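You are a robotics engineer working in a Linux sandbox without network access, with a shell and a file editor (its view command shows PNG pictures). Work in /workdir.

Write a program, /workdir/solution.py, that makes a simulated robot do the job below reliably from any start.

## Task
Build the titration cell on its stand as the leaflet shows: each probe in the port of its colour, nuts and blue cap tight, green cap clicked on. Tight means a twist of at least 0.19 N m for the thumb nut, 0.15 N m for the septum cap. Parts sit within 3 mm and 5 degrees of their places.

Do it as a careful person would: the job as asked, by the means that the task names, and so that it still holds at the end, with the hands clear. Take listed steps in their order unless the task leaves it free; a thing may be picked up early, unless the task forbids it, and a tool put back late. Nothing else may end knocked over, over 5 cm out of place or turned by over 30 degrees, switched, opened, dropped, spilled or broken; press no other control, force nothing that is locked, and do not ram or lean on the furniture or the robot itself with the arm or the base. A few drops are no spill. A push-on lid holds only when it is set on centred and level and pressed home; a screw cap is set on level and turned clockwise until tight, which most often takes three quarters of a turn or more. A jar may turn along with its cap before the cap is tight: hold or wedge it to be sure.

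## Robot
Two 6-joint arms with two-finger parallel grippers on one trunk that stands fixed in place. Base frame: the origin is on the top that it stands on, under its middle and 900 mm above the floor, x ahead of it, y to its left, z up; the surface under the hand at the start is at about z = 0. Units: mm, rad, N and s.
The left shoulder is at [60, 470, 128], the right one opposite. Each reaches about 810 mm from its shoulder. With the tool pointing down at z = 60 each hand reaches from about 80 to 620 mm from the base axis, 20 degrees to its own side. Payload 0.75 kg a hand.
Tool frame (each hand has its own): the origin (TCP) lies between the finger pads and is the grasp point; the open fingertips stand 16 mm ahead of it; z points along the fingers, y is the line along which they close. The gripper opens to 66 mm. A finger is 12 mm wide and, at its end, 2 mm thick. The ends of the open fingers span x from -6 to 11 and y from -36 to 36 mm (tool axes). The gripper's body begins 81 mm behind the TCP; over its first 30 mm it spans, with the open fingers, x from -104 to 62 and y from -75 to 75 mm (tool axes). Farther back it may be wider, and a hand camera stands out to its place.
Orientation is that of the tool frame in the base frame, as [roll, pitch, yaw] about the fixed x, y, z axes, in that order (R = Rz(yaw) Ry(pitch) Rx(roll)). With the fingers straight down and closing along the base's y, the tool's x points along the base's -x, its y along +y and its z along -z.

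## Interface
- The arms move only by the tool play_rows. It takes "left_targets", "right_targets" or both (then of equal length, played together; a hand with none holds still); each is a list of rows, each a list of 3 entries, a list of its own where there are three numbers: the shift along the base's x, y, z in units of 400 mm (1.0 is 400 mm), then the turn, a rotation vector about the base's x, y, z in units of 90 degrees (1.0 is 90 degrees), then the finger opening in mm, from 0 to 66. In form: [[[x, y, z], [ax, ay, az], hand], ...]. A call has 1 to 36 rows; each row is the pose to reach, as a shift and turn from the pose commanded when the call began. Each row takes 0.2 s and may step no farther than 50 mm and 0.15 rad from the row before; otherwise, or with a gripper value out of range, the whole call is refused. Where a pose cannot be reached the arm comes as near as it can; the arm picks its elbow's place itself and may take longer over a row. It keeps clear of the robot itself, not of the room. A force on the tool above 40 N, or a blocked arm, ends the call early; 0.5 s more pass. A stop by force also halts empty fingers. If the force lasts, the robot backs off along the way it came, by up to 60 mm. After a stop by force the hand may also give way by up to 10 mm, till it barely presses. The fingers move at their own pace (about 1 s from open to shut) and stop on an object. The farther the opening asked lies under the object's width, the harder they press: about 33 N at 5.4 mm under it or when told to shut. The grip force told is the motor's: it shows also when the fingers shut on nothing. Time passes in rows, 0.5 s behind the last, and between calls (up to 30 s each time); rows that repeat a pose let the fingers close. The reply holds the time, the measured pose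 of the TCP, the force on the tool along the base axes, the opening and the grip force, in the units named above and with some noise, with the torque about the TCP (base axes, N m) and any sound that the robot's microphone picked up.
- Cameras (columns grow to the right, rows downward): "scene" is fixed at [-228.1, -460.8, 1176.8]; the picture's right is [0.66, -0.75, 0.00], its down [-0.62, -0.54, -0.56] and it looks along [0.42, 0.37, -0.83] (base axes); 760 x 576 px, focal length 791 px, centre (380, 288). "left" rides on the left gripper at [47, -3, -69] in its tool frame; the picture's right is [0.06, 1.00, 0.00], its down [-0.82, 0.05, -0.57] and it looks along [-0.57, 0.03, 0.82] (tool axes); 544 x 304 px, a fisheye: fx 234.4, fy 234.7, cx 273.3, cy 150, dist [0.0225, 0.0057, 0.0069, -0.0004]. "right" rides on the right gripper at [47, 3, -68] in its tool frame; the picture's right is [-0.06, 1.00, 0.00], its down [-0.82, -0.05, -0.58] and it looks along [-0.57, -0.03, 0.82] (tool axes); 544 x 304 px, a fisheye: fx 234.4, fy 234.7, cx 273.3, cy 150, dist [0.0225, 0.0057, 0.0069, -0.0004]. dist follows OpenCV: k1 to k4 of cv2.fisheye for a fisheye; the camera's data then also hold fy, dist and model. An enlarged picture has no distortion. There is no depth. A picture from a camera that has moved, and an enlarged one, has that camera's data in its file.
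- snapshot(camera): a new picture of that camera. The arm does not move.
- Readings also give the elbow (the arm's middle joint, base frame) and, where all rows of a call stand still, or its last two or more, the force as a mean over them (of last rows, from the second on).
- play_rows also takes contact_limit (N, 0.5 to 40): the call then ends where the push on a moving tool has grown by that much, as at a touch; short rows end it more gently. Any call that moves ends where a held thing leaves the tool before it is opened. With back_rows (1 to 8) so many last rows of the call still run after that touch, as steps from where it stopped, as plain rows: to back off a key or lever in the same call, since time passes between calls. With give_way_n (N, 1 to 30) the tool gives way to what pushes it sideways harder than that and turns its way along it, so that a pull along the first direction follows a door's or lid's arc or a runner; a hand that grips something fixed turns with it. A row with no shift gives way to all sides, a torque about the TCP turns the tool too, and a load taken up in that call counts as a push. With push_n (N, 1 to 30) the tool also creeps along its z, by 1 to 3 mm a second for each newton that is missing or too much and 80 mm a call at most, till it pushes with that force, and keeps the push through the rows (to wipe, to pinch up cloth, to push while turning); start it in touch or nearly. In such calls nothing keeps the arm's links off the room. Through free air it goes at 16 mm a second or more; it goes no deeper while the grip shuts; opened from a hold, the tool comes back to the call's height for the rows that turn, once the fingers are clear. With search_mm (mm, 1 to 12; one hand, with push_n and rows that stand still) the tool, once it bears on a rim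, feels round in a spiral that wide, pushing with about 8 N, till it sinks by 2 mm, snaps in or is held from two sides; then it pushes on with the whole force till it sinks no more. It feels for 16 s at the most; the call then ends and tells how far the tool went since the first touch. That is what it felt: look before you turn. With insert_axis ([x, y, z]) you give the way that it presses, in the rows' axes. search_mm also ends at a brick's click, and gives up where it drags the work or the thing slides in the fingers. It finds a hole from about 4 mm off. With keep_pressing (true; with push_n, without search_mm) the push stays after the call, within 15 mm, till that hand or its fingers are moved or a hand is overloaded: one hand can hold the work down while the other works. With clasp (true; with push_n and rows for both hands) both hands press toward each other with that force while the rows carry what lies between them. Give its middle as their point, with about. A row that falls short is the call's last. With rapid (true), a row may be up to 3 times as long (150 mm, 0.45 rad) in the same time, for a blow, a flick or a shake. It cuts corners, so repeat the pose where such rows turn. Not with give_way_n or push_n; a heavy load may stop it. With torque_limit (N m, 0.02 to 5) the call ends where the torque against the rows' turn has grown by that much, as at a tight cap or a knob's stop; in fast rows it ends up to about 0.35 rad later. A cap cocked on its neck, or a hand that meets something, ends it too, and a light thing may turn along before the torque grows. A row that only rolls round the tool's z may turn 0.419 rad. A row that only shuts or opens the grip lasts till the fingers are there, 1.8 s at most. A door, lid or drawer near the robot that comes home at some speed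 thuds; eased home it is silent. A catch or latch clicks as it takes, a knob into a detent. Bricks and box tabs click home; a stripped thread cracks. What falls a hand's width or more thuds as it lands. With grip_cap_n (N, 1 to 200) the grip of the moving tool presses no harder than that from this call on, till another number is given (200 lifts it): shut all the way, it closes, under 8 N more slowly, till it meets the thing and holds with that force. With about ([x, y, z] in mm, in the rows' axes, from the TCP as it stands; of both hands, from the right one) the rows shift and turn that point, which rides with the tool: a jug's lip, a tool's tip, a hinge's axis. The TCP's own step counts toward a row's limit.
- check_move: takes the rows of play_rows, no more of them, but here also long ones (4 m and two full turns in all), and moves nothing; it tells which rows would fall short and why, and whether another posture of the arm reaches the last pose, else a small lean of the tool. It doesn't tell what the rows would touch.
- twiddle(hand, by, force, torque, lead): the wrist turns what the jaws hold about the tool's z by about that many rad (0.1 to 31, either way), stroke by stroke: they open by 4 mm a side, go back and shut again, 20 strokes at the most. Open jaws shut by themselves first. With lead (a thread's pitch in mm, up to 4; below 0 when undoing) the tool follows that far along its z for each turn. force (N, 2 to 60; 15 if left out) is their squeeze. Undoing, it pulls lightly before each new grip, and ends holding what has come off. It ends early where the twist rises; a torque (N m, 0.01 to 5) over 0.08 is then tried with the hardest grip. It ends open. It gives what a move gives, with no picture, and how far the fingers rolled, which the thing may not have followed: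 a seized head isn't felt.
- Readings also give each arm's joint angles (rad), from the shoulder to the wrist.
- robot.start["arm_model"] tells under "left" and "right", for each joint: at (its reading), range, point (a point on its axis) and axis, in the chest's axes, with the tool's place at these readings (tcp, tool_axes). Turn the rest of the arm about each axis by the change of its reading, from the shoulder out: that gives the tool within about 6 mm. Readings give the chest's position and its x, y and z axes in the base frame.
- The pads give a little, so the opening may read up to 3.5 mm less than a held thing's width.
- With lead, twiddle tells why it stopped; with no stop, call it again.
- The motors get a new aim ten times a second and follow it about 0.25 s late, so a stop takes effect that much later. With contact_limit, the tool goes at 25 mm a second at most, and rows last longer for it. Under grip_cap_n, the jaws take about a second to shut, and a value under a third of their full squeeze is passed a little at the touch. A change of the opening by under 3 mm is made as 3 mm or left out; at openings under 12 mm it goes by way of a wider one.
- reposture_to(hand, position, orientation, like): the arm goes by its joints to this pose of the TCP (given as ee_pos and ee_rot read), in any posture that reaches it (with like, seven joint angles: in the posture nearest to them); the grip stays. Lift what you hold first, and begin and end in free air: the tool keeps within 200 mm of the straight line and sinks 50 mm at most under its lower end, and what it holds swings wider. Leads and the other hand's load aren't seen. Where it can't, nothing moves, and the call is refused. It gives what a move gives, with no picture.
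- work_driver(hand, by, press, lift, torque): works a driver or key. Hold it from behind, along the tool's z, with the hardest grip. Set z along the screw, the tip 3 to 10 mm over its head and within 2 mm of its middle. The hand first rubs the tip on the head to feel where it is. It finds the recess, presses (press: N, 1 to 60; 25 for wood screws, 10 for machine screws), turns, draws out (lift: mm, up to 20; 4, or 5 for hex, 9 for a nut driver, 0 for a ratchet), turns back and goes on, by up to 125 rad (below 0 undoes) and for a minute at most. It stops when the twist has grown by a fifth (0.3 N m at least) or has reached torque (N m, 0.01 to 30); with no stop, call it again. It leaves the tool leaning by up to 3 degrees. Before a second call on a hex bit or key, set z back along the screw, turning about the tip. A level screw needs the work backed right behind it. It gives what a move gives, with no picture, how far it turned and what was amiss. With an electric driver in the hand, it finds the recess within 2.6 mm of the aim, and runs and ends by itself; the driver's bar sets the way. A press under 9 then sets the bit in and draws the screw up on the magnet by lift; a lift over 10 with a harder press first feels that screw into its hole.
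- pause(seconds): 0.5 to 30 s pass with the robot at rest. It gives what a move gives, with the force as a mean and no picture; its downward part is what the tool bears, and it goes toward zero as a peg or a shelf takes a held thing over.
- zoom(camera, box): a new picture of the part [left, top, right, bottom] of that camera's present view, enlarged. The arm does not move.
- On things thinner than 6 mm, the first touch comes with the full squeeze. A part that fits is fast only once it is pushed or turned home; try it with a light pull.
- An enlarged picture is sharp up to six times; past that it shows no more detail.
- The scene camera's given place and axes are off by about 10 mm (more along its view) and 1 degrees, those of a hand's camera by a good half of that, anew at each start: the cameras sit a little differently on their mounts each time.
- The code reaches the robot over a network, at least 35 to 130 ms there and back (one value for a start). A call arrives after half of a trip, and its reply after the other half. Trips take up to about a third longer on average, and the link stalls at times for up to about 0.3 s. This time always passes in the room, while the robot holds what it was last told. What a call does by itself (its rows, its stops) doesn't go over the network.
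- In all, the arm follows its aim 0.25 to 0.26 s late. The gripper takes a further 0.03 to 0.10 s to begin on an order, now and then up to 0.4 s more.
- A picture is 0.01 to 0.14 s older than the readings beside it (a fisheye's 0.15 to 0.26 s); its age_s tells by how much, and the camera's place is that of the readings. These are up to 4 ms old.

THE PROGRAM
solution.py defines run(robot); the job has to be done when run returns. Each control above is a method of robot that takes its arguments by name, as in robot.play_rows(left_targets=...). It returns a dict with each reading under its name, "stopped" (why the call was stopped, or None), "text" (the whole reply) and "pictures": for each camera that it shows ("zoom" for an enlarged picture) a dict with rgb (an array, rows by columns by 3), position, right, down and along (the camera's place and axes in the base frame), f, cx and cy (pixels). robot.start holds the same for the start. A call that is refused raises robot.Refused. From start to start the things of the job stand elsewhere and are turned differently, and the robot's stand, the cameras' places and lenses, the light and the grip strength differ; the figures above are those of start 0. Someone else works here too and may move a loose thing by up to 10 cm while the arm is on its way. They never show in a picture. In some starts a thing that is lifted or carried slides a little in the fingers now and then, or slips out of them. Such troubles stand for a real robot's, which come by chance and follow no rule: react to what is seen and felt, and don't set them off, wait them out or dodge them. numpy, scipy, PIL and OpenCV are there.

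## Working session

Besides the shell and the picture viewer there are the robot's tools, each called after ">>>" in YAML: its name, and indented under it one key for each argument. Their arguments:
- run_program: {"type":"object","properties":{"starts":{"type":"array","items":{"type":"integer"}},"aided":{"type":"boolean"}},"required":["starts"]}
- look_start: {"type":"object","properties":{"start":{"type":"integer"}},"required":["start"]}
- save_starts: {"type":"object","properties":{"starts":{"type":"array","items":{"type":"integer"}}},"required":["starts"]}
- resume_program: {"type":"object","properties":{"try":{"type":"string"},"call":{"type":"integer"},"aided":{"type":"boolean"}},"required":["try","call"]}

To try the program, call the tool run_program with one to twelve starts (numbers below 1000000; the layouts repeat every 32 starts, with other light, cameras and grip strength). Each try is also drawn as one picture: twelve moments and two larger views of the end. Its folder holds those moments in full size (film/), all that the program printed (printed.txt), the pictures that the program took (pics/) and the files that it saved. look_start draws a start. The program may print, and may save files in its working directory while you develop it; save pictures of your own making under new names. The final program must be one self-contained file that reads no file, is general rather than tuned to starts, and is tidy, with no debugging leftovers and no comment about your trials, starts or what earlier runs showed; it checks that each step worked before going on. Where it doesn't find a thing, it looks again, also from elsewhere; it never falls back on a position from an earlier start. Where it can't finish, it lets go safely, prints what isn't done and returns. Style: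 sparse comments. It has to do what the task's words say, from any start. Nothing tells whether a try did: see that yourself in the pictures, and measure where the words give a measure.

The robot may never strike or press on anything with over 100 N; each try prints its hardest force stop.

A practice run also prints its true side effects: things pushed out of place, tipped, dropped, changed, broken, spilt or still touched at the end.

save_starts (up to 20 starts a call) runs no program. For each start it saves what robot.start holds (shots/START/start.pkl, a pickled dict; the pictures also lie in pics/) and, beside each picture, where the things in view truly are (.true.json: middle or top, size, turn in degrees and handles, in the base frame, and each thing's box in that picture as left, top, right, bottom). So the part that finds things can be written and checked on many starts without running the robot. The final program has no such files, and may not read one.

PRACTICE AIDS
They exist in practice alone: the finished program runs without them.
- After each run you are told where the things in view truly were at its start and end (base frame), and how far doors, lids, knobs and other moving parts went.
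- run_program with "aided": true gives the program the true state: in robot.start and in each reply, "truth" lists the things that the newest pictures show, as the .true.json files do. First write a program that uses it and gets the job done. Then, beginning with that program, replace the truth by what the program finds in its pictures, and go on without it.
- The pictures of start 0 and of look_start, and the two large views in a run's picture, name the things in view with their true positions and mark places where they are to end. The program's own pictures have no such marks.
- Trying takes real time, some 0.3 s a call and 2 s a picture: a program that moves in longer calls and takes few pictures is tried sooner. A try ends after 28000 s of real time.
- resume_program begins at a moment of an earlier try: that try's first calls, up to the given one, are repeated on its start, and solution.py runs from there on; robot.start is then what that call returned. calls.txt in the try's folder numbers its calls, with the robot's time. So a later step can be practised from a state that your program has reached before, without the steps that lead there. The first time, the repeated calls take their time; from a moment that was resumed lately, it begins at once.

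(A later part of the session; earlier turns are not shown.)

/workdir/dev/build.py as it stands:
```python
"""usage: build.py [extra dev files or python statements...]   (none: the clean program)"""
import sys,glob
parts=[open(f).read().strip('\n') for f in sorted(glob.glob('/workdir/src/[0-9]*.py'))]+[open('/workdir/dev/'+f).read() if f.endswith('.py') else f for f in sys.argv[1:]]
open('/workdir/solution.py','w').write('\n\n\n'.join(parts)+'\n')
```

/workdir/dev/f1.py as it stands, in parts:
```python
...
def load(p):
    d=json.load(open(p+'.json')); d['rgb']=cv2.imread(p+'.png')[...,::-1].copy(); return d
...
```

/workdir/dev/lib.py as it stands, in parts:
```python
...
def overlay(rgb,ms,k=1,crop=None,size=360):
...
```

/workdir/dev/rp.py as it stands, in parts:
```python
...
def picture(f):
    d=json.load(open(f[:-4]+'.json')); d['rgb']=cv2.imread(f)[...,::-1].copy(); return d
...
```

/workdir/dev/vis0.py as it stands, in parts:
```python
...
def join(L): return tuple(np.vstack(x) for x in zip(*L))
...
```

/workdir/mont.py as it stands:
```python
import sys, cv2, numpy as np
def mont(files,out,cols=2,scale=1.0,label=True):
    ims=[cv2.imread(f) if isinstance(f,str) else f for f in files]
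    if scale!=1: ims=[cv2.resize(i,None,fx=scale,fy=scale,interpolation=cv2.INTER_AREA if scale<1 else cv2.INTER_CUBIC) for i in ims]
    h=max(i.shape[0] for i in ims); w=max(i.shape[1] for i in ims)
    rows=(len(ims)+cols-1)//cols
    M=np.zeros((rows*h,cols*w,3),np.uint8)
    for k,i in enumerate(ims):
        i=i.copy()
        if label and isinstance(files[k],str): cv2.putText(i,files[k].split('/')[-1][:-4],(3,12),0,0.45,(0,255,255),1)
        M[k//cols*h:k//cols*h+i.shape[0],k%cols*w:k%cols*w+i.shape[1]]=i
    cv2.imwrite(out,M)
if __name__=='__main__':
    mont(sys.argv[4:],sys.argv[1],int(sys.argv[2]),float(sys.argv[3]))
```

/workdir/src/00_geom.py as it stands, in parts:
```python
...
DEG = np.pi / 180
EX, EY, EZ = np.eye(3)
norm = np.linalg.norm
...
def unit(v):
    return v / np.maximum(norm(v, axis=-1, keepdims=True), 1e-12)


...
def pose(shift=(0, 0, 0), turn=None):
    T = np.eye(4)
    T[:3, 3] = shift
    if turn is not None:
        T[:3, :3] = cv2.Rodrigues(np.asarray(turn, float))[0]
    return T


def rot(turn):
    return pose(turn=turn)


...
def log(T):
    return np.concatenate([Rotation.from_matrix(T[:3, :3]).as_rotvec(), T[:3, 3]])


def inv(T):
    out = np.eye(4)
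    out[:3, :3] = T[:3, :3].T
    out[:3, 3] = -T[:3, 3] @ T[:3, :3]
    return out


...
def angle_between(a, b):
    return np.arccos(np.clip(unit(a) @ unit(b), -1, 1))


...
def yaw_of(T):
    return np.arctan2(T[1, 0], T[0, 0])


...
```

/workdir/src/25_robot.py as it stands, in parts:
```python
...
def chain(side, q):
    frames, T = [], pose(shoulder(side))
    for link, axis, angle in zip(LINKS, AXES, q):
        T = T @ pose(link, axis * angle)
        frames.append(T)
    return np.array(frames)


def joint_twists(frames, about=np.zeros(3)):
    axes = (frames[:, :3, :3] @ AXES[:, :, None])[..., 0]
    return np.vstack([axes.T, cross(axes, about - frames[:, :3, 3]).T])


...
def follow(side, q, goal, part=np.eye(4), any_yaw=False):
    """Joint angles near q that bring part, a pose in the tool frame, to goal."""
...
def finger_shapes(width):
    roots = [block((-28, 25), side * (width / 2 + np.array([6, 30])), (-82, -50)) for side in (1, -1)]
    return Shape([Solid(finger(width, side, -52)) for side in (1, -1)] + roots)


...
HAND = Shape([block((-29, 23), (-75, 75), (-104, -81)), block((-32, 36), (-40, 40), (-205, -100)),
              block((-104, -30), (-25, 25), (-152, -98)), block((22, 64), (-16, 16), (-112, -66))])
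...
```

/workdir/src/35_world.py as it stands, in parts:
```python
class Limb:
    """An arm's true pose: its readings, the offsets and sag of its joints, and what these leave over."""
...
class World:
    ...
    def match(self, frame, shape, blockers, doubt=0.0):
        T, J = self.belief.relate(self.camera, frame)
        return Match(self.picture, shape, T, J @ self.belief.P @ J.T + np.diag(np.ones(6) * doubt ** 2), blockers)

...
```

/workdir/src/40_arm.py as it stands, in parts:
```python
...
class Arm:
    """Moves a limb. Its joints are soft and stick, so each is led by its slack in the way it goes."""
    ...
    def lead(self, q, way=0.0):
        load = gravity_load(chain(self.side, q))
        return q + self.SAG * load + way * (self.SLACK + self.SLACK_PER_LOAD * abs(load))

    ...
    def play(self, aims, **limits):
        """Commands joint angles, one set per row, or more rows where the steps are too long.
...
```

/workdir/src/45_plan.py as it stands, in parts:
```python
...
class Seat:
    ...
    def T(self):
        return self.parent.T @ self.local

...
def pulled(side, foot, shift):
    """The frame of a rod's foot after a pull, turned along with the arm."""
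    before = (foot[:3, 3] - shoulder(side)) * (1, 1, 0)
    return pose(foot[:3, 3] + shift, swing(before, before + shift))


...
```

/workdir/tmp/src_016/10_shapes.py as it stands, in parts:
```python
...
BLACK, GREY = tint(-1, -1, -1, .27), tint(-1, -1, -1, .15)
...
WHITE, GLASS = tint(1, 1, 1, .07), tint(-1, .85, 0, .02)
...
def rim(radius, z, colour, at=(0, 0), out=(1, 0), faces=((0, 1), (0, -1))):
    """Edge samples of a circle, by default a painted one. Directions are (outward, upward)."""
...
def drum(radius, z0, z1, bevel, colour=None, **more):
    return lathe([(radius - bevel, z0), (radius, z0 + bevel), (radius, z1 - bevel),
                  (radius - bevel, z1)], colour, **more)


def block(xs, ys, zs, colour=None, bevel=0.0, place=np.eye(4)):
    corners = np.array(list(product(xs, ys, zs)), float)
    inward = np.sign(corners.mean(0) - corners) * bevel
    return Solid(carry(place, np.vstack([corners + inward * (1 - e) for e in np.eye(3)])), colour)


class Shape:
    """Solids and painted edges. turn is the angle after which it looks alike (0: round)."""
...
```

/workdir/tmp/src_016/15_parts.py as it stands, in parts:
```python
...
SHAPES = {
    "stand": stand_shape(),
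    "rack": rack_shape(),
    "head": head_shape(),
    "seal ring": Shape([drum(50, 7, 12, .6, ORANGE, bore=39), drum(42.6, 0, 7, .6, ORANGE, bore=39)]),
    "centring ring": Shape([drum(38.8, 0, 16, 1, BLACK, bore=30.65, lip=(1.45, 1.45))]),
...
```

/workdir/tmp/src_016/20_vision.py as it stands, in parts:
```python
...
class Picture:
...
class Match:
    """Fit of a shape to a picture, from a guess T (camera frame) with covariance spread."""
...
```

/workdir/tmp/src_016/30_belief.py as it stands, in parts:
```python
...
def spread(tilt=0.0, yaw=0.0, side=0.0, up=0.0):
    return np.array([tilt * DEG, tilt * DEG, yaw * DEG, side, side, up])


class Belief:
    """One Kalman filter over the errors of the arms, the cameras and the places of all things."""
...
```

```bash
cd /workdir/dev; cat > x2.py <<'E'
from lib import *
import rp
S=pickle.load(open('x1.pkl','rb'))
def cross2(b,L=19,Wd=5,H=12,z0=0,col=WHITE):
    return Shape([block((-L,L),(-Wd,Wd),(z0,H),col,b,T) for T in (np.eye(4),rot(EZ*np.pi/2))],turn=np.pi/2)
def blockers(r):
    back=inv(r['cam']); return [(finger_shapes(round(r['widths'][s])),back@T,.5) for s,T in r['tool'].items()]+[(HAND,back@T,8) for s,T in r['tool'].items() if s!=r['src']]
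models={'old':SHAPES['cross'],'b1.5':cross2(1.5),'b2':cross2(2),'b2.5':cross2(2.5),'b3':cross2(3)}
ims=[]
for r in S:
    pic=Picture(rp.picture(r['file']),r['balance']); row=[]
    for name,sh in models.items():
        m=Match(pic,sh,r['cross'],np.diag(spread(2,4,1.5,1.5)**2),blockers(r))
        if m.count<12 or m.shown<.4: break
        row.append('%s %2d/%.2f'%(name,m.score*100,np.median(m.miss[m.fits>.5]) if (m.fits>.5).any() else 0))
        if name=='b2.5' and r['src']!='scene': ims.append(overlay(rp.picture(r['file'])['rgb'],[m],crop=m,size=300))
    if row: print(r['run'][4:],r['n'],r['src'][0],'%4d'%r['cross'][2,3],'H' if r['held'] else 'F' if r['fitted'] else 'T',*row)
mont(ims[:24],'/workdir/tmp/m.png',6)
E
python x2.py
```

```text
start8 138 l  178 T old 86/0.01 b1.5 72/0.00 b2 76/0.00 b2.5 99/-0.00 b3 99/0.01
start8 140 l   99 T old 80/0.00 b1.5 64/-0.02 b2 80/-0.00 b2.5 90/-0.00 b3 96/0.00
start8 146 l   85 H old 65/0.01 b1.5 57/0.02 b2 63/0.00 b2.5 55/0.01 b3 65/0.02
start8 148 l   85 H old 68/0.00 b1.5 57/0.01 b2 62/0.01 b2.5 61/-0.00 b3 69/0.02
start8 151 l   85 H old 72/-0.02 b1.5 49/-0.01 b2 50/-0.02 b2.5 49/0.01 b3 54/0.02
start8 157 l  173 F old 49/-0.05 b1.5 64/-0.01 b2 63/0.03 b2.5 60/0.02 b3 60/-0.00
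start8 158 s 1372 F old 49/0.01 b1.5 28/-0.05 b2 39/0.00 b2.5 33/-0.05 b3 37/-0.01
start8 160 l  178 F old 44/-0.01 b1.5 63/0.00 b2 63/0.01 b2.5 59/0.01 b3 60/0.00
start8 162 l  100 F old 84/0.01 b1.5 71/0.00 b2 65/-0.01 b2.5 62/-0.01 b3 68/0.02
start8 168 l  175 F old 62/-0.01 b1.5 64/-0.01 b2 66/-0.01 b2.5 59/0.01 b3 66/-0.02
start8 169 s 1372 F old 47/0.01 b1.5 33/-0.03 b2 29/0.02 b2.5 32/-0.02 b3 40/-0.03
start8 171 l  178 F old 52/-0.02 b1.5 65/-0.01 b2 52/0.01 b2.5 61/0.03 b3 56/0.03
start8 172 l  178 F old 52/-0.01 b1.5 61/0.01 b2 62/-0.01 b2.5 61/0.03 b3 60/0.01
start8 174 l  100 F old 84/-0.01 b1.5 69/-0.01 b2 69/-0.01 b2.5 68/0.01 b3 64/0.01
start8 180 l   86 H old 64/-0.02 b1.5 61/0.02 b2 62/0.02 b2.5 58/-0.00 b3 56/0.00
start8 182 l   86 H old 58/-0.00 b1.5 60/0.01 b2 65/0.02 b2.5 76/0.02 b3 67/0.00
start8 185 l   86 H old 62/-0.03 b1.5 45/-0.03 b2 38/-0.02 b2.5 54/0.00 b3 41/0.01
start8 194 l  178 F old 62/0.00 b1.5 61/-0.00 b2 62/0.01 b2.5 63/0.01 b3 66/0.00
start8 195 s 1371 F old 53/0.02 b1.5 38/0.01 b2 35/-0.04 b2.5 35/-0.02 b3 42/-0.05
start2 93 r  139 T old 78/0.00 b1.5 49/-0.02 b2 45/-0.02 b2.5 64/0.00 b3 83/0.01
start2 95 r  114 T old 76/-0.01 b1.5 52/0.00 b2 62/0.00 b2.5 75/-0.01 b3 73/-0.00
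start2 100 s 1032 H old 71/-0.14 b1.5 29/-0.09 b2 42/-0.05 b2.5 43/-0.09 b3 44/-0.08
start2 104 r  109 H old 30/-0.00
start2 107 r  109 H old 48/-0.05
start2 117 l  173 T old 85/-0.01 b1.5 68/-0.00 b2 73/-0.00 b2.5 95/0.01 b3 94/0.00
start2 119 l   96 T old 82/-0.00 b1.5 49/0.00 b2 80/-0.02 b2.5 85/-0.00 b3 89/0.00
start2 126 l   82 H old 67/-0.01 b1.5 64/0.00 b2 63/0.00 b2.5 59/-0.01 b3 72/0.00
start2 128 l   82 H old 66/-0.01 b1.5 54/0.01 b2 56/0.00 b2.5 71/0.00 b3 79/-0.01
start2 130 s 1037 H old 48/0.01 b1.5 44/-0.05 b2 46/-0.01 b2.5 47/-0.04 b3 36/-0.03
start2 131 l   82 H old 71/0.02 b1.5 50/-0.00 b2 45/-0.03 b2.5 51/-0.05 b3 61/-0.04
start2 137 l  171 F old 60/0.01 b1.5 58/0.00 b2 59/0.00 b2.5 67/0.00 b3 71/-0.01
start2 138 s 1047 F old 60/-0.02 b1.5 40/-0.03 b2 38/-0.01 b2.5 49/-0.01 b3 36/-0.00
start16 96 r  162 T old 75/-0.00 b1.5 58/0.01 b2 74/-0.02 b2.5 89/-0.01 b3 93/0.00
start16 98 r  118 T old 73/0.00 b1.5 56/0.00 b2 59/0.00 b2.5 87/-0.00 b3 85/0.01
start16 102 s 1687 H old 67/0.08 b1.5 49/-0.27 b2 49/-0.23 b2.5 52/-0.22 b3 60/-0.40
start16 106 r  103 H old 54/0.00
start16 108 r  103 H old 44/0.01
start16 110 s 1538 H old 43/0.03 b1.5 45/0.02 b2 44/-0.02 b2.5 47/0.06 b3 47/-0.03
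start16 111 r   93 H old 65/0.03 b1.5 54/-0.04 b2 49/-0.07
start16 122 l  174 T old 67/0.01 b1.5 75/-0.01 b2 74/0.00 b2.5 94/0.01 b3 99/0.01
start16 124 l  102 T old 81/-0.00 b1.5 68/-0.04 b2 66/-0.02 b2.5 100/-0.01 b3 98/-0.00
start16 130 s 1481 H old 71/0.21 b1.5 76/-0.05 b2 78/-0.08 b2.5 73/-0.08 b3 74/0.02
start16 133 l   89 H old 55/-0.01 b1.5 53/0.01 b2 62/0.01 b2.5 71/0.01 b3 63/0.02
start16 135 l   89 H old 62/-0.01 b1.5 55/0.01 b2 62/0.01 b2.5 74/0.00 b3 72/0.01
start16 137 s 1388 H old 67/0.01 b1.5 43/-0.02 b2 49/-0.04 b2.5 49/0.00 b3 61/-0.03
start16 138 l   90 H old 80/-0.01 b1.5 49/-0.00 b2 53/-0.05 b2.5 53/-0.01 b3 53/-0.01
start16 144 l  177 F old 59/0.00 b1.5 58/-0.00 b2 57/0.02 b2.5 58/0.03 b3 65/-0.00
start16 145 s 1394 F old 60/-0.04 b1.5 42/0.02 b2 45/-0.00 b2.5 46/-0.02 b3 45/0.02
start14 96 l  136 T old 75/0.00 b1.5 62/-0.02 b2 64/-0.01 b2.5 85/-0.00 b3 90/0.01
start14 98 l  119 T old 69/0.00 b1.5 51/-0.00 b2 59/-0.01 b2.5 70/-0.01 b3 66/0.02
start14 107 l  110 H old 49/0.02
start14 120 l  176 T old 65/-0.00 b1.5 73/0.00 b2 78/0.01 b2.5 100/0.01 b3 99/-0.00
start14 122 l   98 T old 88/-0.01 b1.5 61/0.01 b2 73/-0.01 b2.5 96/0.00 b3 98/0.00
start14 129 l   85 H old 59/0.00 b1.5 49/0.01 b2 53/-0.00 b2.5 58/-0.01 b3 41/-0.01
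start14 130 l   82 H old 67/0.01 b1.5 57/0.01 b2 54/-0.01 b2.5 49/0.00 b3 54/-0.00
start14 132 l   82 H old 74/0.01 b1.5 57/-0.00 b2 53/-0.00 b2.5 57/0.00 b3 59/-0.01
start14 135 l   82 H old 46/-0.00 b1.5 48/0.01 b2 47/0.01 b2.5 47/0.03 b3 51/-0.02
start14 136 l   85 H old 64/-0.00 b1.5 48/0.00 b2 37/-0.03 b2.5 48/-0.00 b3 43/-0.02
start14 145 l  151 F old 64/-0.00 b1.5 57/-0.01 b2 50/0.01 b2.5 55/0.01 b3 47/-0.00
start14 146 s 1050 F old 72/0.03 b1.5 65/0.05 b2 55/0.02 b2.5 76/-0.01 b3 61/0.00
start14 148 l  175 F old 56/-0.05 b1.5 56/-0.00 b2 60/0.01 b2.5 59/0.02 b3 59/-0.01
start14 149 l  176 F old 62/-0.03 b1.5 58/0.01 b2 61/0.01 b2.5 65/0.03 b3 60/0.01
start14 150 l  176 F old 60/-0.01 b1.5 55/0.00 b2 52/0.01 b2.5 52/0.03 b3 54/-0.01
start14 152 l   99 F old 79/-0.01 b1.5 57/-0.02 b2 61/0.01 b2.5 62/0.00 b3 64/0.02
start14 161 l  171 F old 61/-0.03 b1.5 66/-0.01 b2 55/0.00 b2.5 66/0.00 b3 61/-0.00
```

```bash
cd /workdir/dev; cat > x3.py <<'E'
from lib import *
import rp
S=pickle.load(open('x1.pkl','rb'))
def blockers(r):
    back=inv(r['cam']); return [(finger_shapes(round(r['widths'][s])),back@T,.5) for s,T in r['tool'].items()]+([(SHAPES['cross'],r['cross'],1)] if r['held'] or r['fitted'] else [])
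def floor(rad,z): return Shape([drum(rad,0,z,.1)],[rim(rad,z+.5,GREY)])
def top(w,l,z): return Shape([block((-l,l),(-w,w),(z,z+.5),WHITE,.2,T) for T in (np.eye(4),rot(EZ*np.pi/2))],turn=np.pi/2)
def cross2(b,L=19,Wd=5,H=12,z0=0,col=WHITE):
    return Shape([block((-L,L),(-Wd,Wd),(z0,H),col,b,T) for T in (np.eye(4),rot(EZ*np.pi/2))],turn=np.pi/2)
ims=[]
for r in S:
    if r['src']=='scene' or norm(r['glass'][:3,3])>200: continue
    rgb=rp.picture(r['file'])['rgb']; pic=Picture(rp.picture(r['file']),r['balance']); row=[]; T={u['name'][:4]:np.array(u['centre']) for u in r['truth']}
    for rad in(25.6,26.2,26.8):
        m=Match(pic,floor(rad,3.5),r['glass'],np.diag(spread(.3,0,1.5,.3)**2),blockers(r))
        if m.count<12: break
        row.append('%.1f %2d/%d'%(rad,m.score*100,m.shown*100))
        if rad==26.2: g=m
    if not row: continue
    ms=[g]; cam=r['cam']; s='glass-stand %s true %s'%(((cam@g.T)-cam@r['stand'])[:2,3].round(1),(T['glas']-T['cell'])[:2] if 0 else [np.array(u['centre'][:2])-np.array(v['centre'][:2]) for u in r['truth'] for v in r['truth'] if u['name'].startswith('glass') and v['name'].endswith('stand')][:1])
    if r['fitted']:
        s+=' | cross-glass true %s'%((T['stir']-T['glas'])[:2])
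        for sh in(SHAPES['cross'],top(3.6,17.6,10.5),top(4.2,18.2,10),cross2(2.8)):
            G=g.T@pose(EZ*4)@pose((inv(g.T)@r['cross'])[:3,3]*(1,1,0),EZ*yaw_of(inv(g.T)@r['cross']))
            c=Match(pic,sh,G,np.diag(spread(.1,4,2,.1)**2),blockers(r)[:2]); s+=' %s%d'%((cam@c.T-cam@g.T)[:2,3].round(1),c.score*100)
            if len(ms)==1 and sh is not SHAPES['cross']: ms.append(c)
    print(r['run'][4:],r['n'],'%4d'%r['glass'][2,3],'H' if r['held'] else 'F' if r['fitted'] else 'T',*row,s)
    ims.append(overlay(rgb,ms,crop=g,size=300))
mont(ims[:30],'/workdir/tmp/m.png',6)
E
python x3.py
```

```text
start8 148  154 H 25.6 52/76 26.2 55/75 26.8 67/77 glass-stand [-1.3 -0.3] true [array([0., 0.])]
start8 151   96 H 25.6 48/64 26.2 44/65 26.8 61/71 glass-stand [-0.8 -1.5] true [array([ 1., -3.])]
start8 162  104 F 25.6 63/86 26.2 55/85 26.8 70/85 glass-stand [-0.7 -0.3] true [array([ 1., -2.])] | cross-glass true [0. 3.] [-0.   3.2]79 [0.5 3.8]82 [-0.2  4.1]73 [1.  1.1]70
start8 174  106 F 25.6 59/84 26.2 65/83 26.8 74/85 glass-stand [-1.  -0.7] true [array([ 1., -2.])] | cross-glass true [-1.  4.] [-1.   4.7]81 [-0.7  5.6]82 [-0.8  4.5]72 [-1.9  4. ]61
start8 182  154 H 25.6 49/77 26.2 55/78 26.8 67/77 glass-stand [-1.4 -0.7] true [array([-1., -1.])]
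start8 185   96 H 25.6 43/64 26.2 39/70 26.8 62/70 glass-stand [-0.6 -1.9] true [array([ 0., -3.])]
start2 128  149 H 25.6 45/67 26.2 57/65 26.8 74/63 glass-stand [-1.1  1.7] true [array([-1.,  2.])]
start2 131   93 H 25.6 60/64 26.2 54/65 26.8 70/67 glass-stand [1.1 0.1] true [array([2., 0.])]
start16 135  158 H 25.6 54/80 26.2 59/79 26.8 64/78 glass-stand [1.4 0. ] true [array([ 2., -1.])]
start16 138  102 H 25.6 51/67 26.2 66/73 26.8 65/73 glass-stand [1.6 0.8] true [array([ 2., -1.])]
start14 132  145 H 25.6 61/59 26.2 63/58 26.8 97/58 glass-stand [-0.4  1.3] true [array([0., 2.])]
start14 135   93 H 25.6 45/72 26.2 56/73 26.8 63/75 glass-stand [-0.8 -0.1] true [array([-1., -1.])]
start14 136   93 H 25.6 46/73 26.2 57/74 26.8 72/73 glass-stand [-0.9 -0. ] true [array([-1., -1.])]
start14 145  151 F 25.6 48/60 26.2 48/60 26.8 91/61 glass-stand [-1.1  0.6] true [array([-1.,  1.])] | cross-glass true [ 1. -5.] [-0.  -3.2]65 [ 0.6 -3.9]70 [-0.  -3.3]62 [ 0.8 -3.1]56
start14 152   98 F 25.6 44/84 26.2 57/82 26.8 63/85 glass-stand [-2.7  2.3] true [array([ 0., -4.])] | cross-glass true [ 1. -2.] [ 1.7 -5.2]70 [ 2.  -6.1]70 [ 1.7 -5.5]69 [ 1.2 -5.5]64
```

View /workdir/tmp/m.png

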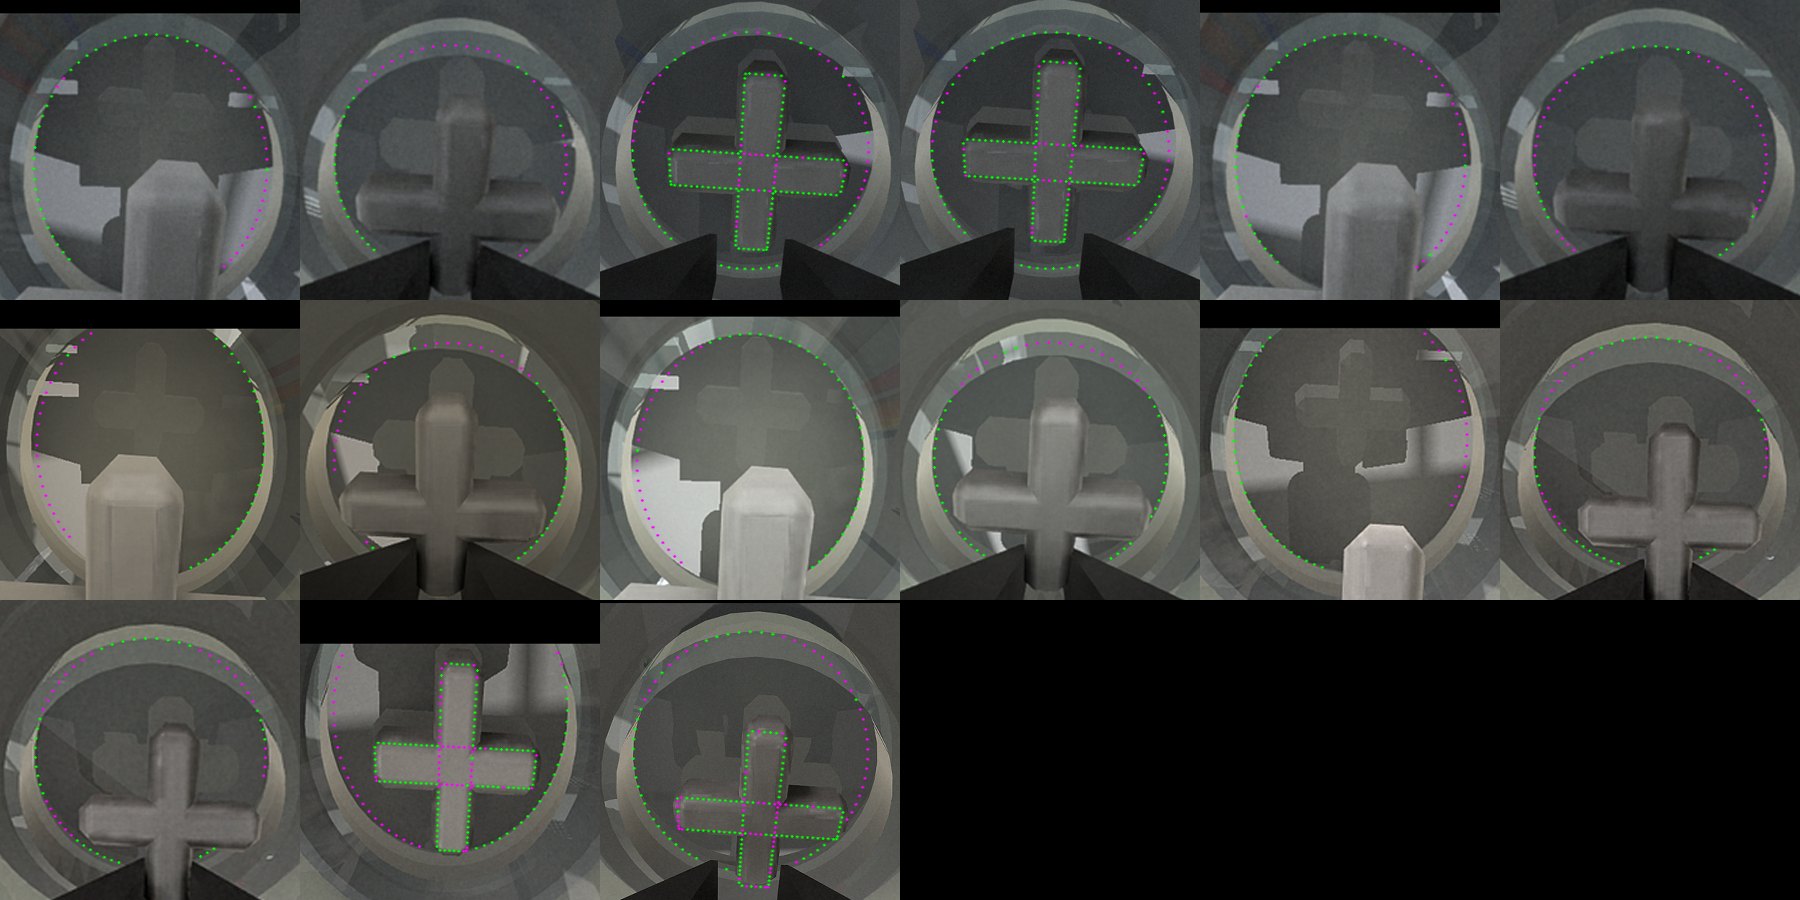

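```bash
cd /workdir/dev; sed -i 's/for rad in(25.6,26.2,26.8)/for rad in(26.9,27.2,27.5)/; s/rad==26.2/rad==27.2/; s/norm(r\[.glass.\]\[:3,3\])>200/not 160<norm(r["glass"][:3,3])<260/' x3.py; python x3.py
```

```text
start8 146  177 H 26.9 80/67 27.2 83/66 27.5 79/65 glass-stand [-0.6 -0.4] true [array([0., 0.])]
start8 148  154 H 26.9 64/77 27.2 70/75 27.5 56/74 glass-stand [-0.5 -0.8] true [array([0., 0.])]
start8 157  178 F 26.9 77/100 27.2 73/100 27.5 52/100 glass-stand [-0.3 -0.6] true [array([ 1., -1.])] | cross-glass true [0. 2.] [-0.1  3.3]60 [0.6 2.8]73 [-0.   3.1]52 [0.6 3.7]63
start8 160  182 F 26.9 85/90 27.2 80/88 27.5 62/86 glass-stand [-0.3 -0.5] true [array([ 1., -1.])] | cross-glass true [0. 2.] [0.  1.1]43 [0.5 2.8]77 [-0.3  3.3]48 [0.4 4.1]56
start8 168  181 F 26.9 76/100 27.2 72/100 27.5 54/100 glass-stand [-0.6 -0.6] true [array([ 1., -2.])] | cross-glass true [-1.  4.] [-1.4  4.7]62 [-0.5  4. ]78 [-1.3  4.5]52 [-0.8  5.3]58
start8 171  183 F 26.9 71/100 27.2 67/100 27.5 47/100 glass-stand [-0.6 -0.6] true [array([ 1., -2.])] | cross-glass true [-1.  4.] [-1.1  3.2]52 [-0.6  4. ]79 [-1.3  4.4]53 [-0.7  5. ]53
start8 172  183 F 26.9 66/100 27.2 65/100 27.5 43/100 glass-stand [-0.6 -0.6] true [array([ 1., -2.])] | cross-glass true [-1.  4.] [-1.2  3.2]52 [-0.6  4. ]79 [-1.3  4.4]53 [-0.7  5.1]60
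start8 180  180 H 26.9 79/71 27.2 70/69 27.5 48/71 glass-stand [-0.7 -0.6] true [array([-1., -1.])]
start8 182  154 H 26.9 68/77 27.2 64/79 27.5 55/76 glass-stand [-0.7 -0.7] true [array([-1., -1.])]
start8 194  182 F 26.9 86/100 27.2 74/100 27.5 43/100 glass-stand [-0.5 -0.9] true [array([ 1., -2.])] | cross-glass true [0. 2.] [-0.7  2.6]60 [0.2 2. ]76 [-0.6  2.3]55 [-0.   3.2]59
start2 126  174 H 26.9 87/53 27.2 87/54 27.5 64/54 glass-stand [-1.1  1.2] true [array([-1.,  2.])]
start2 128  149 H 26.9 74/63 27.2 78/64 27.5 58/63 glass-stand [-1.1  1.1] true [array([-1.,  2.])]
start2 137  173 F 26.9 73/100 27.2 58/100 27.5 48/100 glass-stand [ 1.  -0.6] true [array([1., 0.])] | cross-glass true [-2.  1.] [-1.8  0.7]49 [-1.5  1.4]71 [-2.3  0.8]51 [-2.6  1.5]62
start16 133  183 H 26.9 62/80 27.2 69/80 27.5 50/80 glass-stand [ 1.5 -0.8] true [array([ 2., -1.])]
start16 135  158 H 26.9 63/77 27.2 59/77 27.5 54/75 glass-stand [ 1.2 -0.7] true [array([ 2., -1.])]
start16 144  181 F 26.9 70/100 27.2 65/100 27.5 45/100 glass-stand [ 1.1 -0.5] true [array([ 2., -1.])] | cross-glass true [-1.  1.] [-1.7  1.7]62 [-1.4  1.1]69 [-1.6  1.7]53 [-2.3  1.2]64
start14 129  176 H 26.9 69/78 27.2 58/79 27.5 56/79 glass-stand [0.2 0.3] true [array([0., 2.])]
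start14 130  176 H 26.9 78/77 27.2 76/79 27.5 70/78 glass-stand [0.3 1.1] true [array([0., 2.])]
start14 132  145 H 26.9 97/58 27.2 93/59 27.5 70/58 glass-stand [0.3 1.3] true [array([0., 2.])]
start14 145  151 F 26.9 91/60 27.2 94/60 27.5 92/60 glass-stand [-1.8  1.1] true [array([-1.,  1.])] | cross-glass true [ 1. -5.] [ 0.7 -3.8]66 [ 1.3 -4.4]71 [ 0.7 -3.9]60 [ 1.5 -3.6]56
start14 148  175 F 26.9 92/85 27.2 89/85 27.5 75/82 glass-stand [-1.9  0.6] true [array([-1.,  1.])] | cross-glass true [ 1. -5.] [ 0.8 -4.1]55 [ 1.6 -4.3]71 [ 0.8 -4.2]49 [ 1.7 -3.2]60
start14 149  175 F 26.9 90/80 27.2 90/79 27.5 75/79 glass-stand [0.2 1.6] true [array([-1.,  1.])] | cross-glass true [ 1. -5.] [ 0.7 -3.2]64 [ 1.4 -4.2]73 [ 0.7 -3.4]54 [ 1.3 -6.7]54
start14 150  175 F 26.9 78/93 27.2 79/93 27.5 50/92 glass-stand [-1.7  1.6] true [array([-1.,  1.])] | cross-glass true [ 1. -5.] [ 0.7 -3.3]60 [ 1.4 -4.2]73 [ 0.7 -3.3]52 [ 1.7 -2.8]54
start14 161  174 F 26.9 81/100 27.2 80/100 27.5 54/100 glass-stand [0.6 0.9] true [array([ 1., -2.])] | cross-glass true [-1. -3.] [ 0.2 -3.2]64 [-0.5 -3.3]67 [ 0.2 -3.2]58 [-0.7 -2.3]63
```

```bash
cd /workdir; cat > dev/slides.py <<'E'
import re,sys,numpy as np
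for run in sys.argv[1:]:
    out=[]; cur=None; n=0
    for l in open('/workdir/runs/%s/log.txt'%run):
        if ' PICK ' in l: cur=None; base=None
        m=re.match(r'\s*(\d+)\s+(.*?) true \[(.*?)\] tilt(\d+) z.*? est-true \[(.*?)\]( inhand \[(.*?)\])?',l)
        if not m: continue
        e=np.array(m[5].split(),float)
        if not m[6]: base=e; cur=None; continue
        h=np.array(m[7].split(),float)
        if cur is None: n+=1; cur=[0,0]
        bad=int(m[4])>5 or (base is not None and np.linalg.norm(e-base)>4.5) or np.linalg.norm(h[:2])>5 or np.linalg.norm(h[3:])>3.5
        if bad and not cur[0]: cur[0]=1; out.append('   %s %s tilt%s d%s inhand%s'%(m[1],m[2],m[4],(e-base).round(1) if base is not None else '',h))
    print(run,n,'carries'); print('\n'.join(out)) if out else 0
E
python dev/slides.py 016_start8 016_start10 016_start12 016_start16 018_start8 018_start2 018_start14 018_start16 018_start17
```

```text
016_start8 21 carries
   151 cross tilt2 d[-2.3  0.4 -0.4] inhand[ 6.4  1.  -1.1 -2.5  1.7 -0.7]
016_start10 19 carries
   137 cross tilt2 d[ 0.1  1.9 -4.3] inhand[-1.4 -0.2 -0.2 -0.5  5.  -3.4]
   164 seal ring tilt0 d[-3.4 -3.6  1.9] inhand[-0.1  0.1  0.5  0.3 -0.2  1.1]
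   195 head tilt1 d[-4.4  0.   1.8] inhand[-0.2  0.5 -0.   0.4  0.1  0.7]
   248 head tilt0 d[-5.  -0.4  0.6] inhand[0.1 0.2 0.4 1.2 0.5 0.3]
016_start12 16 carries
016_start16 14 carries
   430 septum tilt1 d[ 0.1 -1.  -0.2] inhand[ 0.1  0.1 -0.  -0.9  0.6 -3.5]
   518 blue cap tilt1 d[ 0.2 -1.3  0.3] inhand[-0.7  0.1 -0.1  0.  -2.3  3.8]
   638 electrode tilt1 d[ 0.6 -0.4  6. ] inhand[-0.3 -0.   0.1 -0.  -0.4 -0.6]
018_start8 17 carries
018_start2 16 carries
018_start14 19 carries
   105 cross tilt17 d[-0.7  1.8 -4.8] inhand[ 0.2  0.1  0.3  1.3  0.  -3.9]
   127 cross tilt21 d[ 0.2 -0.6  6.2] inhand[ 0.2 -0.2  0.1 -0.9 -0.7  0.9]
   525 septum tilt1 d[5.3 2.9 0.5] inhand[ 1.1  0.9 -0.1  0.3  0.2  1. ]
   666 electrode tilt0 d[ 3.8  1.  -0.1] inhand[-0.9  0.3  0.1 -1.4 -2.3  3.4]
   699 drying tube tilt0 d[ 0.2  1.  -1.3] inhand[-0.2  0.4 -0.1 -2.7 -0.4 -5.4]
018_start16 16 carries
   111 cross tilt1 d[-5.5 -5.9  2.6] inhand[-1.7 -1.  -3.5 -7.1  0.5  7.9]
   486 septum tilt1 d[-0.3 -0.7 -0.5] inhand[-0.2 -0.1 -0.4  0.7 -1.6  3.6]
018_start17 2 carries
```

```bash
cd /workdir/dev; cat > x4.py <<'E'
from lib import *
import rp
S=pickle.load(open('x1.pkl','rb'))
def blockers(r):
    back=inv(r['cam']); return [(finger_shapes(round(r['widths'][s])),back@T,.5) for s,T in r['tool'].items()]+[(HAND,back@T,8) for s,T in r['tool'].items() if s!=r['src']]
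TT=(np.eye(4),rot(EZ*np.pi/2))
def top(w,l,z,h=.5,b=.2): return Shape([block((-l,l),(-w,w),(z,z+h),WHITE,b,T) for T in TT],turn=np.pi/2,trim=lambda p:abs(p[:,:2]).max(1)>w+.8)
true=Shape([block((-19,19),(-5,5),(0,12),WHITE,2.8,T) for T in TT],turn=np.pi/2)
for r in S:
    if r['held'] or r['fitted']: continue
    pic=Picture(rp.picture(r['file']),r['balance']); cov=np.diag(spread(.2,4,1.5,.3)**2)
    ref=Match(pic,true,r['cross'],cov,blockers(r))
    if ref.count<12 or ref.shown<.4: continue
    s='%s %d %s %4d true %d'%(r['run'][4:],r['n'],r['src'][0],r['cross'][2,3],ref.score*100)
    for sh in(SHAPES['cross'],top(3.6,17.6,10.5),top(4.2,18.2,10)):
        m=Match(pic,sh,r['cross'],cov,blockers(r)); s+='  %d %s'%(m.score*100,(inv(ref.T)@m.T)[:2,3].round(1))
    print(s)
E
python x4.py; cat v2.py; cat worlds.py
```

```text
start8 138 l  178 true 99  87 [-0.8 -0.5]  86 [-0.1  0.3]  81 [ 0.7 -0.5]
start8 140 l   99 true 96  80 [-0.8 -0.2]  81 [0.1 0.5]  80 [0.8 0.8]
start2 93 r  139 true 83  79 [ 0.6 -0.5]  80 [-0.2  0. ]  77 [ 0.6 -0.4]
start2 95 r  114 true 68  74 [ 0.  -0.4]  87 [0.8 0. ]  79 [0.1 0.1]
start2 117 l  173 true 94  85 [-0.8 -0.6]  88 [-0.1  0. ]  79 [ 0.7 -0.6]
start2 119 l   96 true 90  79 [-0.8 -0.3]  76 [-1.4  0.4]  76 [-0.8 -0.5]
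start16 96 r  162 true 92  72 [ 0.1 -0.7]  88 [-0.5  0.1]  77 [0.3 0.8]
start16 98 r  118 true 85  74 [-0.2 -0.7]  70 [0.3 0.1]  71 [-0.   0.7]
start16 122 l  174 true 100  65 [0.8 0.5]  94 [ 0.1 -0.2]  68 [0.7 0.5]
start16 124 l  102 true 99  73 [0.  0.7]  75 [-0.2 -0.1]  82 [-0.2  0.7]
start14 96 l  136 true 88  74 [1.  1.1]  89 [0.3 0.4]  70 [0.8 1.6]
start14 98 l  119 true 67  72 [ 0.5 -0.9]  80 [ 0.1 -0.1]  73 [ 0.1 -1. ]
start14 120 l  176 true 99  89 [-0.5  0.8]  80 [1.  0.1]  84 [-0.5  0.8]
start14 122 l   98 true 98  86 [0.9 0.8]  83 [0.4 1.4]  86 [-0.4  0.9]
from vis0 import *
import sys; sys.path.insert(0,'..')
from mont import mont
def bright(i): return np.clip(255*(i/255.)**0.55,0,255).astype(np.uint8)
D=pickle.load(open(f'../runs/006_start14/log.pkl','rb'))
L=D['right']
for r in L[:2]: print(r['f'],r['cx'],r['cy'])
print([r['width'] for r in L])
mont([bright(Pic(L[i]).rgb[...,::-1]) for i in (0,4,8,1,5,9)],'../tmp/a.png',3)
# gripper side/front measurements
D=pickle.load(open(f'../runs/006_start5/log.pkl','rb'))
G=[r for r in D['scene'] if r['tag'].startswith('grip')]
D=pickle.load(open(f'../runs/006_start18/log.pkl','rb'))
G+=[r for r in D['scene'] if r['tag'].startswith('grip')]
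def meas(r,pts,tip,ax):
    p=Pic(r); M=inv(T(r['R'],r['p']))@p.T
    def bp(u):
        d=M[:3,:3]@np.r_[(np.array(u)-p.c)/p.f,1]; return M[:3,3]-d*M[ax,3]/d[ax]
    o=bp(tip); print(np.array([bp(u)-o+[0,0,16] for u in pts]).round(0).tolist())
meas(G[0],[(535,497),(556,499),(499,356),(510,346),(606,358),(626,382),(610,405),(520,322),(602,335),(500,295),(505,208),(365,222),(378,270),(440,193),(478,245),(500,248),(640,285),(643,298),(682,301),(703,322),(683,342),(660,320),(612,205),(518,190),(580,42),(515,160),(660,60),(700,110)],(552,499),1)
meas(G[4],[(473,487),(607,507),(437,365),(488,355),(446,312),(491,320),(640,378),(684,392),(690,337),(420,310),(425,268),(729,302),(722,346),(552,222),(625,228),(640,240),(636,272),(520,190),(578,42),(660,60)],(540,497),0)
"""True worlds of starts 0..19 -> worlds.pkl"""
from cl import *
from d4pose import rack_pose
out={}
for s in range(20):
    D=pickle.load(open(f'../shots/{s}/start.pkl','rb')); T={}
    for f in glob.glob(f'../shots/{s}/pics/*.true.json'):
        for u in json.load(open(f))['things']: T[(u['name'],tuple(u['centre']))]=u
    truth=list(T.values())
    try: truth=pickle.load(open(f'../runs/008_start{s}/log.pkl','rb'))['start']['truth']
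    except Exception: pass
    W=World(); W.take_in('scene',D['pictures']['scene']); W.find_leaflet()
    c=[c for c in C if c['s']==s and c['tag']=='full']
    if c: W=world_of(c[0])[0]; W.leaflet=None; W.find_leaflet()
    if W.leaflet_score<.54 or abs(W.leaflet[1,3])>400: W.leaflet=pose([580,80,0],-EZ*np.pi/2)
    things=[(NAMES[u['name']],true_pose(u)) for u in truth]; R=rack_pose(truth)
    if R is not None and 'rack' not in dict(things): things.append(('rack',R))
    out[s]=dict(things=things,leaflet=W.leaflet); print(s,len(things),set(SHAPES)-set(dict(things)),round(W.leaflet_score,2),W.leaflet[:2,3])
pickle.dump(out,open('worlds.pkl','wb'))
```

```bash
cd /workdir; cat > dev/y1.py <<'E'
np.set_printoptions(suppress=True, precision=1, linewidth=200)
def run(robot):
    limb=Limb(Belief(),SIDE); arm=Arm(robot,limb); arm.opening=0
    T0=limb.T; d=unit(np.array(DIR)); p0=T0[:3,3]; foot=pose(p0*(1,1,0)); grip=inv(foot)@T0
    print('tilt',angle_between(T0[:3,2],-EZ)/DEG)
    def st():
        r=robot.snapshot(camera='scene'); u=[u for u in r['truth'] if 'stand' in u['name']][0]; return u['centre'],u['yaw'],u['tilt'],u['foot_top_z']
    print(st()); q=limb.q.copy(); q0=q.copy(); last=0
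    for s,f in STEPS:
        aims=[]
        for x in np.linspace(last,s,int((s-last)/PACE)+2)[1:]:
            qq=follow(SIDE,q,pulled(SIDE,foot,d*x)@grip) if x else q; way=np.sign(follow(SIDE,q0,pulled(SIDE,foot,d*30)@grip)-q0); q=qq
            fr=chain(SIDE,q); J=joint_twists(fr,fr[-1,:3,3])[3:]
            aims.append(arm.lead(q,way)+J.T@(d*f+EZ*UP)/1000/arm.STIFFNESS)
        last=s
        try: arm.play(aims+aims[-1:]*2)
        except Trouble as t: print(t); break
        r=arm.reply; m=limb.T[:3,3]-p0
        print(s,f,'moved %.1f z %.1f'%(m@d,m[2]),'pitch %.1f'%(angle_between(limb.T[:3,2],-EZ)/DEG),'F %.1f %.1f'%(np.array(r[SIDE+'_ft_force'])@d,r[SIDE+'_ft_force'][2]),'w',r[SIDE+'_width'],st())
E
python dev/build.py y1.py "SIDE='right';DIR=(-210,-225,0);PACE=4;UP=0;STEPS=[(s,0) for s in (6,12,18,24,30,40,50,60,80,100,120,140,160)]"
```

```text
(no output)
```

>>> resume_program:
  try: "018_start17"
  call: 89
  aided: true

```text
start 17: the program ran to its end; ended at 188 s after 18 calls; force stops 0; side effects: none; picture: runs/019_start17/film.png
truly, at the start (base frame, mm): cell stirrer stand middle [646.0, 14.0, 77.0], turned 2.0 degrees; centring ring middle [390.0, -155.0, 8.0], turned -38.0 degrees; glass titration cell middle [724.0, -181.0, 41.0], turned 43.0 degrees; stirring cross middle [397.0, -1.0, 6.0], turned 56.0 degrees; seal ring middle [692.0, -381.0, 6.0], turned -107.0 degrees; cell head middle [406.0, -414.0, 16.0], turned -41.0 degrees; rubber septum middle [534.0, 336.0, 11.0], turned 38.0 degrees; drying tube middle [430.0, 220.0, 101.0], turned 90.0 degrees; platinum electrode middle [430.0, 320.0, 67.0], turned 90.0 degrees; dosing tip middle [430.0, 270.0, 63.0], turned 90.0 degrees; drain tube middle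 [430.0, 170.0, 63.0], turned 90.0 degrees; thumb nut middle [221.0, 225.0, 9.0], turned 45.0 degrees; thumb nut middle [459.0, -11.0, 9.0], turned -65.0 degrees; thumb nut middle [511.0, 125.0, 13.0], turned -103.0 degrees; septum cap middle [568.0, 473.0, 11.0], turned -162.0 degrees; vent cap middle [315.0, 326.0, 10.0], turned -88.0 degrees
truly, at the end (base frame, mm): cell stirrer stand middle [600.0, -26.0, 77.0], turned 4.0 degrees; centring ring middle [561.0, -481.0, 8.0], turned -93.0 degrees; glass titration cell middle [724.0, -181.0, 41.0], turned 43.0 degrees; stirring cross middle [397.0, -1.0, 6.0], turned 56.0 degrees; seal ring middle [692.0, -381.0, 6.0], turned -107.0 degrees; cell head middle [406.0, -414.0, 16.0], turned -41.0 degrees; rubber septum middle [534.0, 336.0, 11.0], turned 38.0 degrees; drying tube middle [430.0, 220.0, 101.0], turned 90.0 degrees; platinum electrode middle [430.0, 320.0, 67.0], turned 90.0 degrees; dosing tip middle [430.0, 270.0, 63.0], turned 90.0 degrees; drain tube middle [430.0, 170.0, 63.0], turned 90.0 degrees; thumb nut middle [221.0, 225.0, 9.0], turned 45.0 degrees; thumb nut middle [546.0, -354.0, 9.0], turned -97.0 degrees; thumb nut middle [511.0, 125.0, 13.0], turned -103.0 degrees; septum cap middle [568.0, 473.0, 11.0], turned -162.0 degrees; vent cap middle [315.0, 326.0, 10.0], turned -88.0 degrees
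tilt 38.8538515310407
([646.0, 14.0, 77.0], 2.0, 0, [0.0, 153.0])
6 0 moved 1.4 z -0.3 pitch 39.7 F -26.0 -0.5 w 5.8 ([646.0, 13.0, 77.0], 2.0, 0, [0.0, 153.0])
12 0 moved 7.2 z -0.1 pitch 39.8 F -25.9 -0.2 w 5.8 ([642.0, 10.0, 77.0], 2.0, 0, [0.0, 153.0])
18 0 moved 12.2 z -0.3 pitch 39.8 F -25.1 -0.2 w 5.8 ([638.0, 7.0, 77.0], 2.0, 0, [0.0, 153.0])
24 0 moved 18.7 z -0.3 pitch 39.9 F -24.9 -0.7 w 5.8 ([633.0, 3.0, 77.0], 2.0, 0, [0.0, 153.0])
30 0 moved 24.4 z -0.1 pitch 39.9 F -24.8 -2.1 w 5.8 ([629.0, 0.0, 77.0], 2.0, 0, [0.0, 153.0])
40 0 moved 34.0 z -0.3 pitch 40.0 F -23.6 -1.9 w 5.8 ([623.0, -6.0, 77.0], 2.0, 0, [0.0, 153.0])
50 0 moved 43.3 z -0.4 pitch 40.0 F -22.9 -0.9 w 5.8 ([616.0, -12.0, 77.0], 2.0, 0, [0.0, 153.0])
60 0 moved 53.6 z -0.9 pitch 40.1 F -22.3 -1.4 w 5.8 ([610.0, -17.0, 77.0], 3.0, 0, [0.0, 153.0])
stopped in row 8 (right hand): the held thing left the tool; the commanded pose is now the measured one
```

```bash
cd /workdir; python dev/build.py y1.py "SIDE='right';DIR=(-150,-135,0);PACE=4;UP=0;STEPS=[(s,0) for s in (6,12,18,24,30,40,50,60,80,100,120,140,160)]"
```

```text
(no output)
```

>>> resume_program:
  try: "018_start17"
  call: 102
  aided: true

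```text
start 17: the program ran to its end; ended at 209 s after 18 calls; force stops 0; side effects: none; picture: runs/020_start17/film.png
truly, at the start (base frame, mm): cell stirrer stand middle [646.0, 14.0, 77.0], turned 2.0 degrees; centring ring middle [390.0, -155.0, 8.0], turned -38.0 degrees; glass titration cell middle [724.0, -181.0, 41.0], turned 43.0 degrees; stirring cross middle [397.0, -1.0, 6.0], turned 56.0 degrees; seal ring middle [692.0, -381.0, 6.0], turned -107.0 degrees; cell head middle [406.0, -414.0, 16.0], turned -41.0 degrees; rubber septum middle [534.0, 336.0, 11.0], turned 38.0 degrees; drying tube middle [430.0, 220.0, 101.0], turned 90.0 degrees; platinum electrode middle [430.0, 320.0, 67.0], turned 90.0 degrees; dosing tip middle [430.0, 270.0, 63.0], turned 90.0 degrees; drain tube middle [430.0, 170.0, 63.0], turned 90.0 degrees; thumb nut middle [221.0, 225.0, 9.0], turned 45.0 degrees; thumb nut middle [459.0, -11.0, 9.0], turned -65.0 degrees; thumb nut middle [511.0, 125.0, 13.0], turned -103.0 degrees; septum cap middle [568.0, 473.0, 11.0], turned -162.0 degrees; vent cap middle [315.0, 326.0, 10.0], turned -88.0 degrees
truly, at the end (base frame, mm): cell stirrer stand middle [530.0, -83.0, 77.0], turned 7.0 degrees; centring ring middle [561.0, -481.0, 8.0], turned -93.0 degrees; glass titration cell middle [724.0, -181.0, 41.0], turned 43.0 degrees; stirring cross middle [397.0, -1.0, 6.0], turned 56.0 degrees; seal ring middle [692.0, -381.0, 6.0], turned -107.0 degrees; cell head middle [406.0, -414.0, 16.0], turned -41.0 degrees; rubber septum middle [534.0, 336.0, 11.0], turned 38.0 degrees; drying tube middle [430.0, 220.0, 101.0], turned 90.0 degrees; platinum electrode middle [430.0, 320.0, 67.0], turned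 90.0 degrees; dosing tip middle [430.0, 270.0, 63.0], turned 90.0 degrees; drain tube middle [430.0, 170.0, 63.0], turned 90.0 degrees; thumb nut middle [221.0, 225.0, 9.0], turned 45.0 degrees; thumb nut middle [546.0, -354.0, 9.0], turned -97.0 degrees; thumb nut middle [511.0, 125.0, 13.0], turned -103.0 degrees; septum cap middle [568.0, 473.0, 11.0], turned -162.0 degrees; vent cap middle [315.0, 326.0, 10.0], turned -88.0 degrees
tilt 23.18000086150845
([576.0, -47.0, 77.0], 6.0, 0, [0.0, 153.0])
6 0 moved 0.4 z -0.1 pitch 24.1 F -19.8 -0.6 w 5.8 ([576.0, -47.0, 77.0], 6.0, 0, [0.0, 153.0])
12 0 moved 4.5 z -0.1 pitch 24.6 F -21.4 -1.0 w 5.8 ([573.0, -49.0, 77.0], 6.0, 0, [0.0, 153.0])
18 0 moved 10.7 z -0.3 pitch 24.5 F -22.5 -1.6 w 5.8 ([569.0, -52.0, 77.0], 6.0, 0, [0.0, 153.0])
24 0 moved 16.1 z -0.3 pitch 24.7 F -21.3 -1.4 w 5.8 ([565.0, -55.0, 77.0], 6.0, 0, [0.0, 153.0])
30 0 moved 22.8 z -0.4 pitch 24.5 F -21.1 -0.9 w 5.8 ([560.0, -59.0, 77.0], 6.0, 0, [0.0, 153.0])
40 0 moved 33.1 z -0.3 pitch 24.5 F -20.1 -1.7 w 5.8 ([553.0, -65.0, 77.0], 6.0, 0, [0.0, 153.0])
50 0 moved 43.4 z -0.6 pitch 24.5 F -21.2 -1.3 w 5.8 ([546.0, -70.0, 77.0], 6.0, 0, [0.0, 153.0])
60 0 moved 53.0 z -0.6 pitch 24.7 F -19.6 -2.3 w 5.8 ([540.0, -75.0, 77.0], 7.0, 0, [0.0, 153.0])
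stopped in row 7 (right hand): the held thing left the tool; the commanded pose is now the measured one
```

```bash
cd /workdir; python dev/build.py y1.py "SIDE='right';DIR=(-150,-135,0);PACE=4;UP=7;STEPS=[(s,0) for s in (20,40,60,80,100,120,140,160)]"
```

```text
(no output)
```

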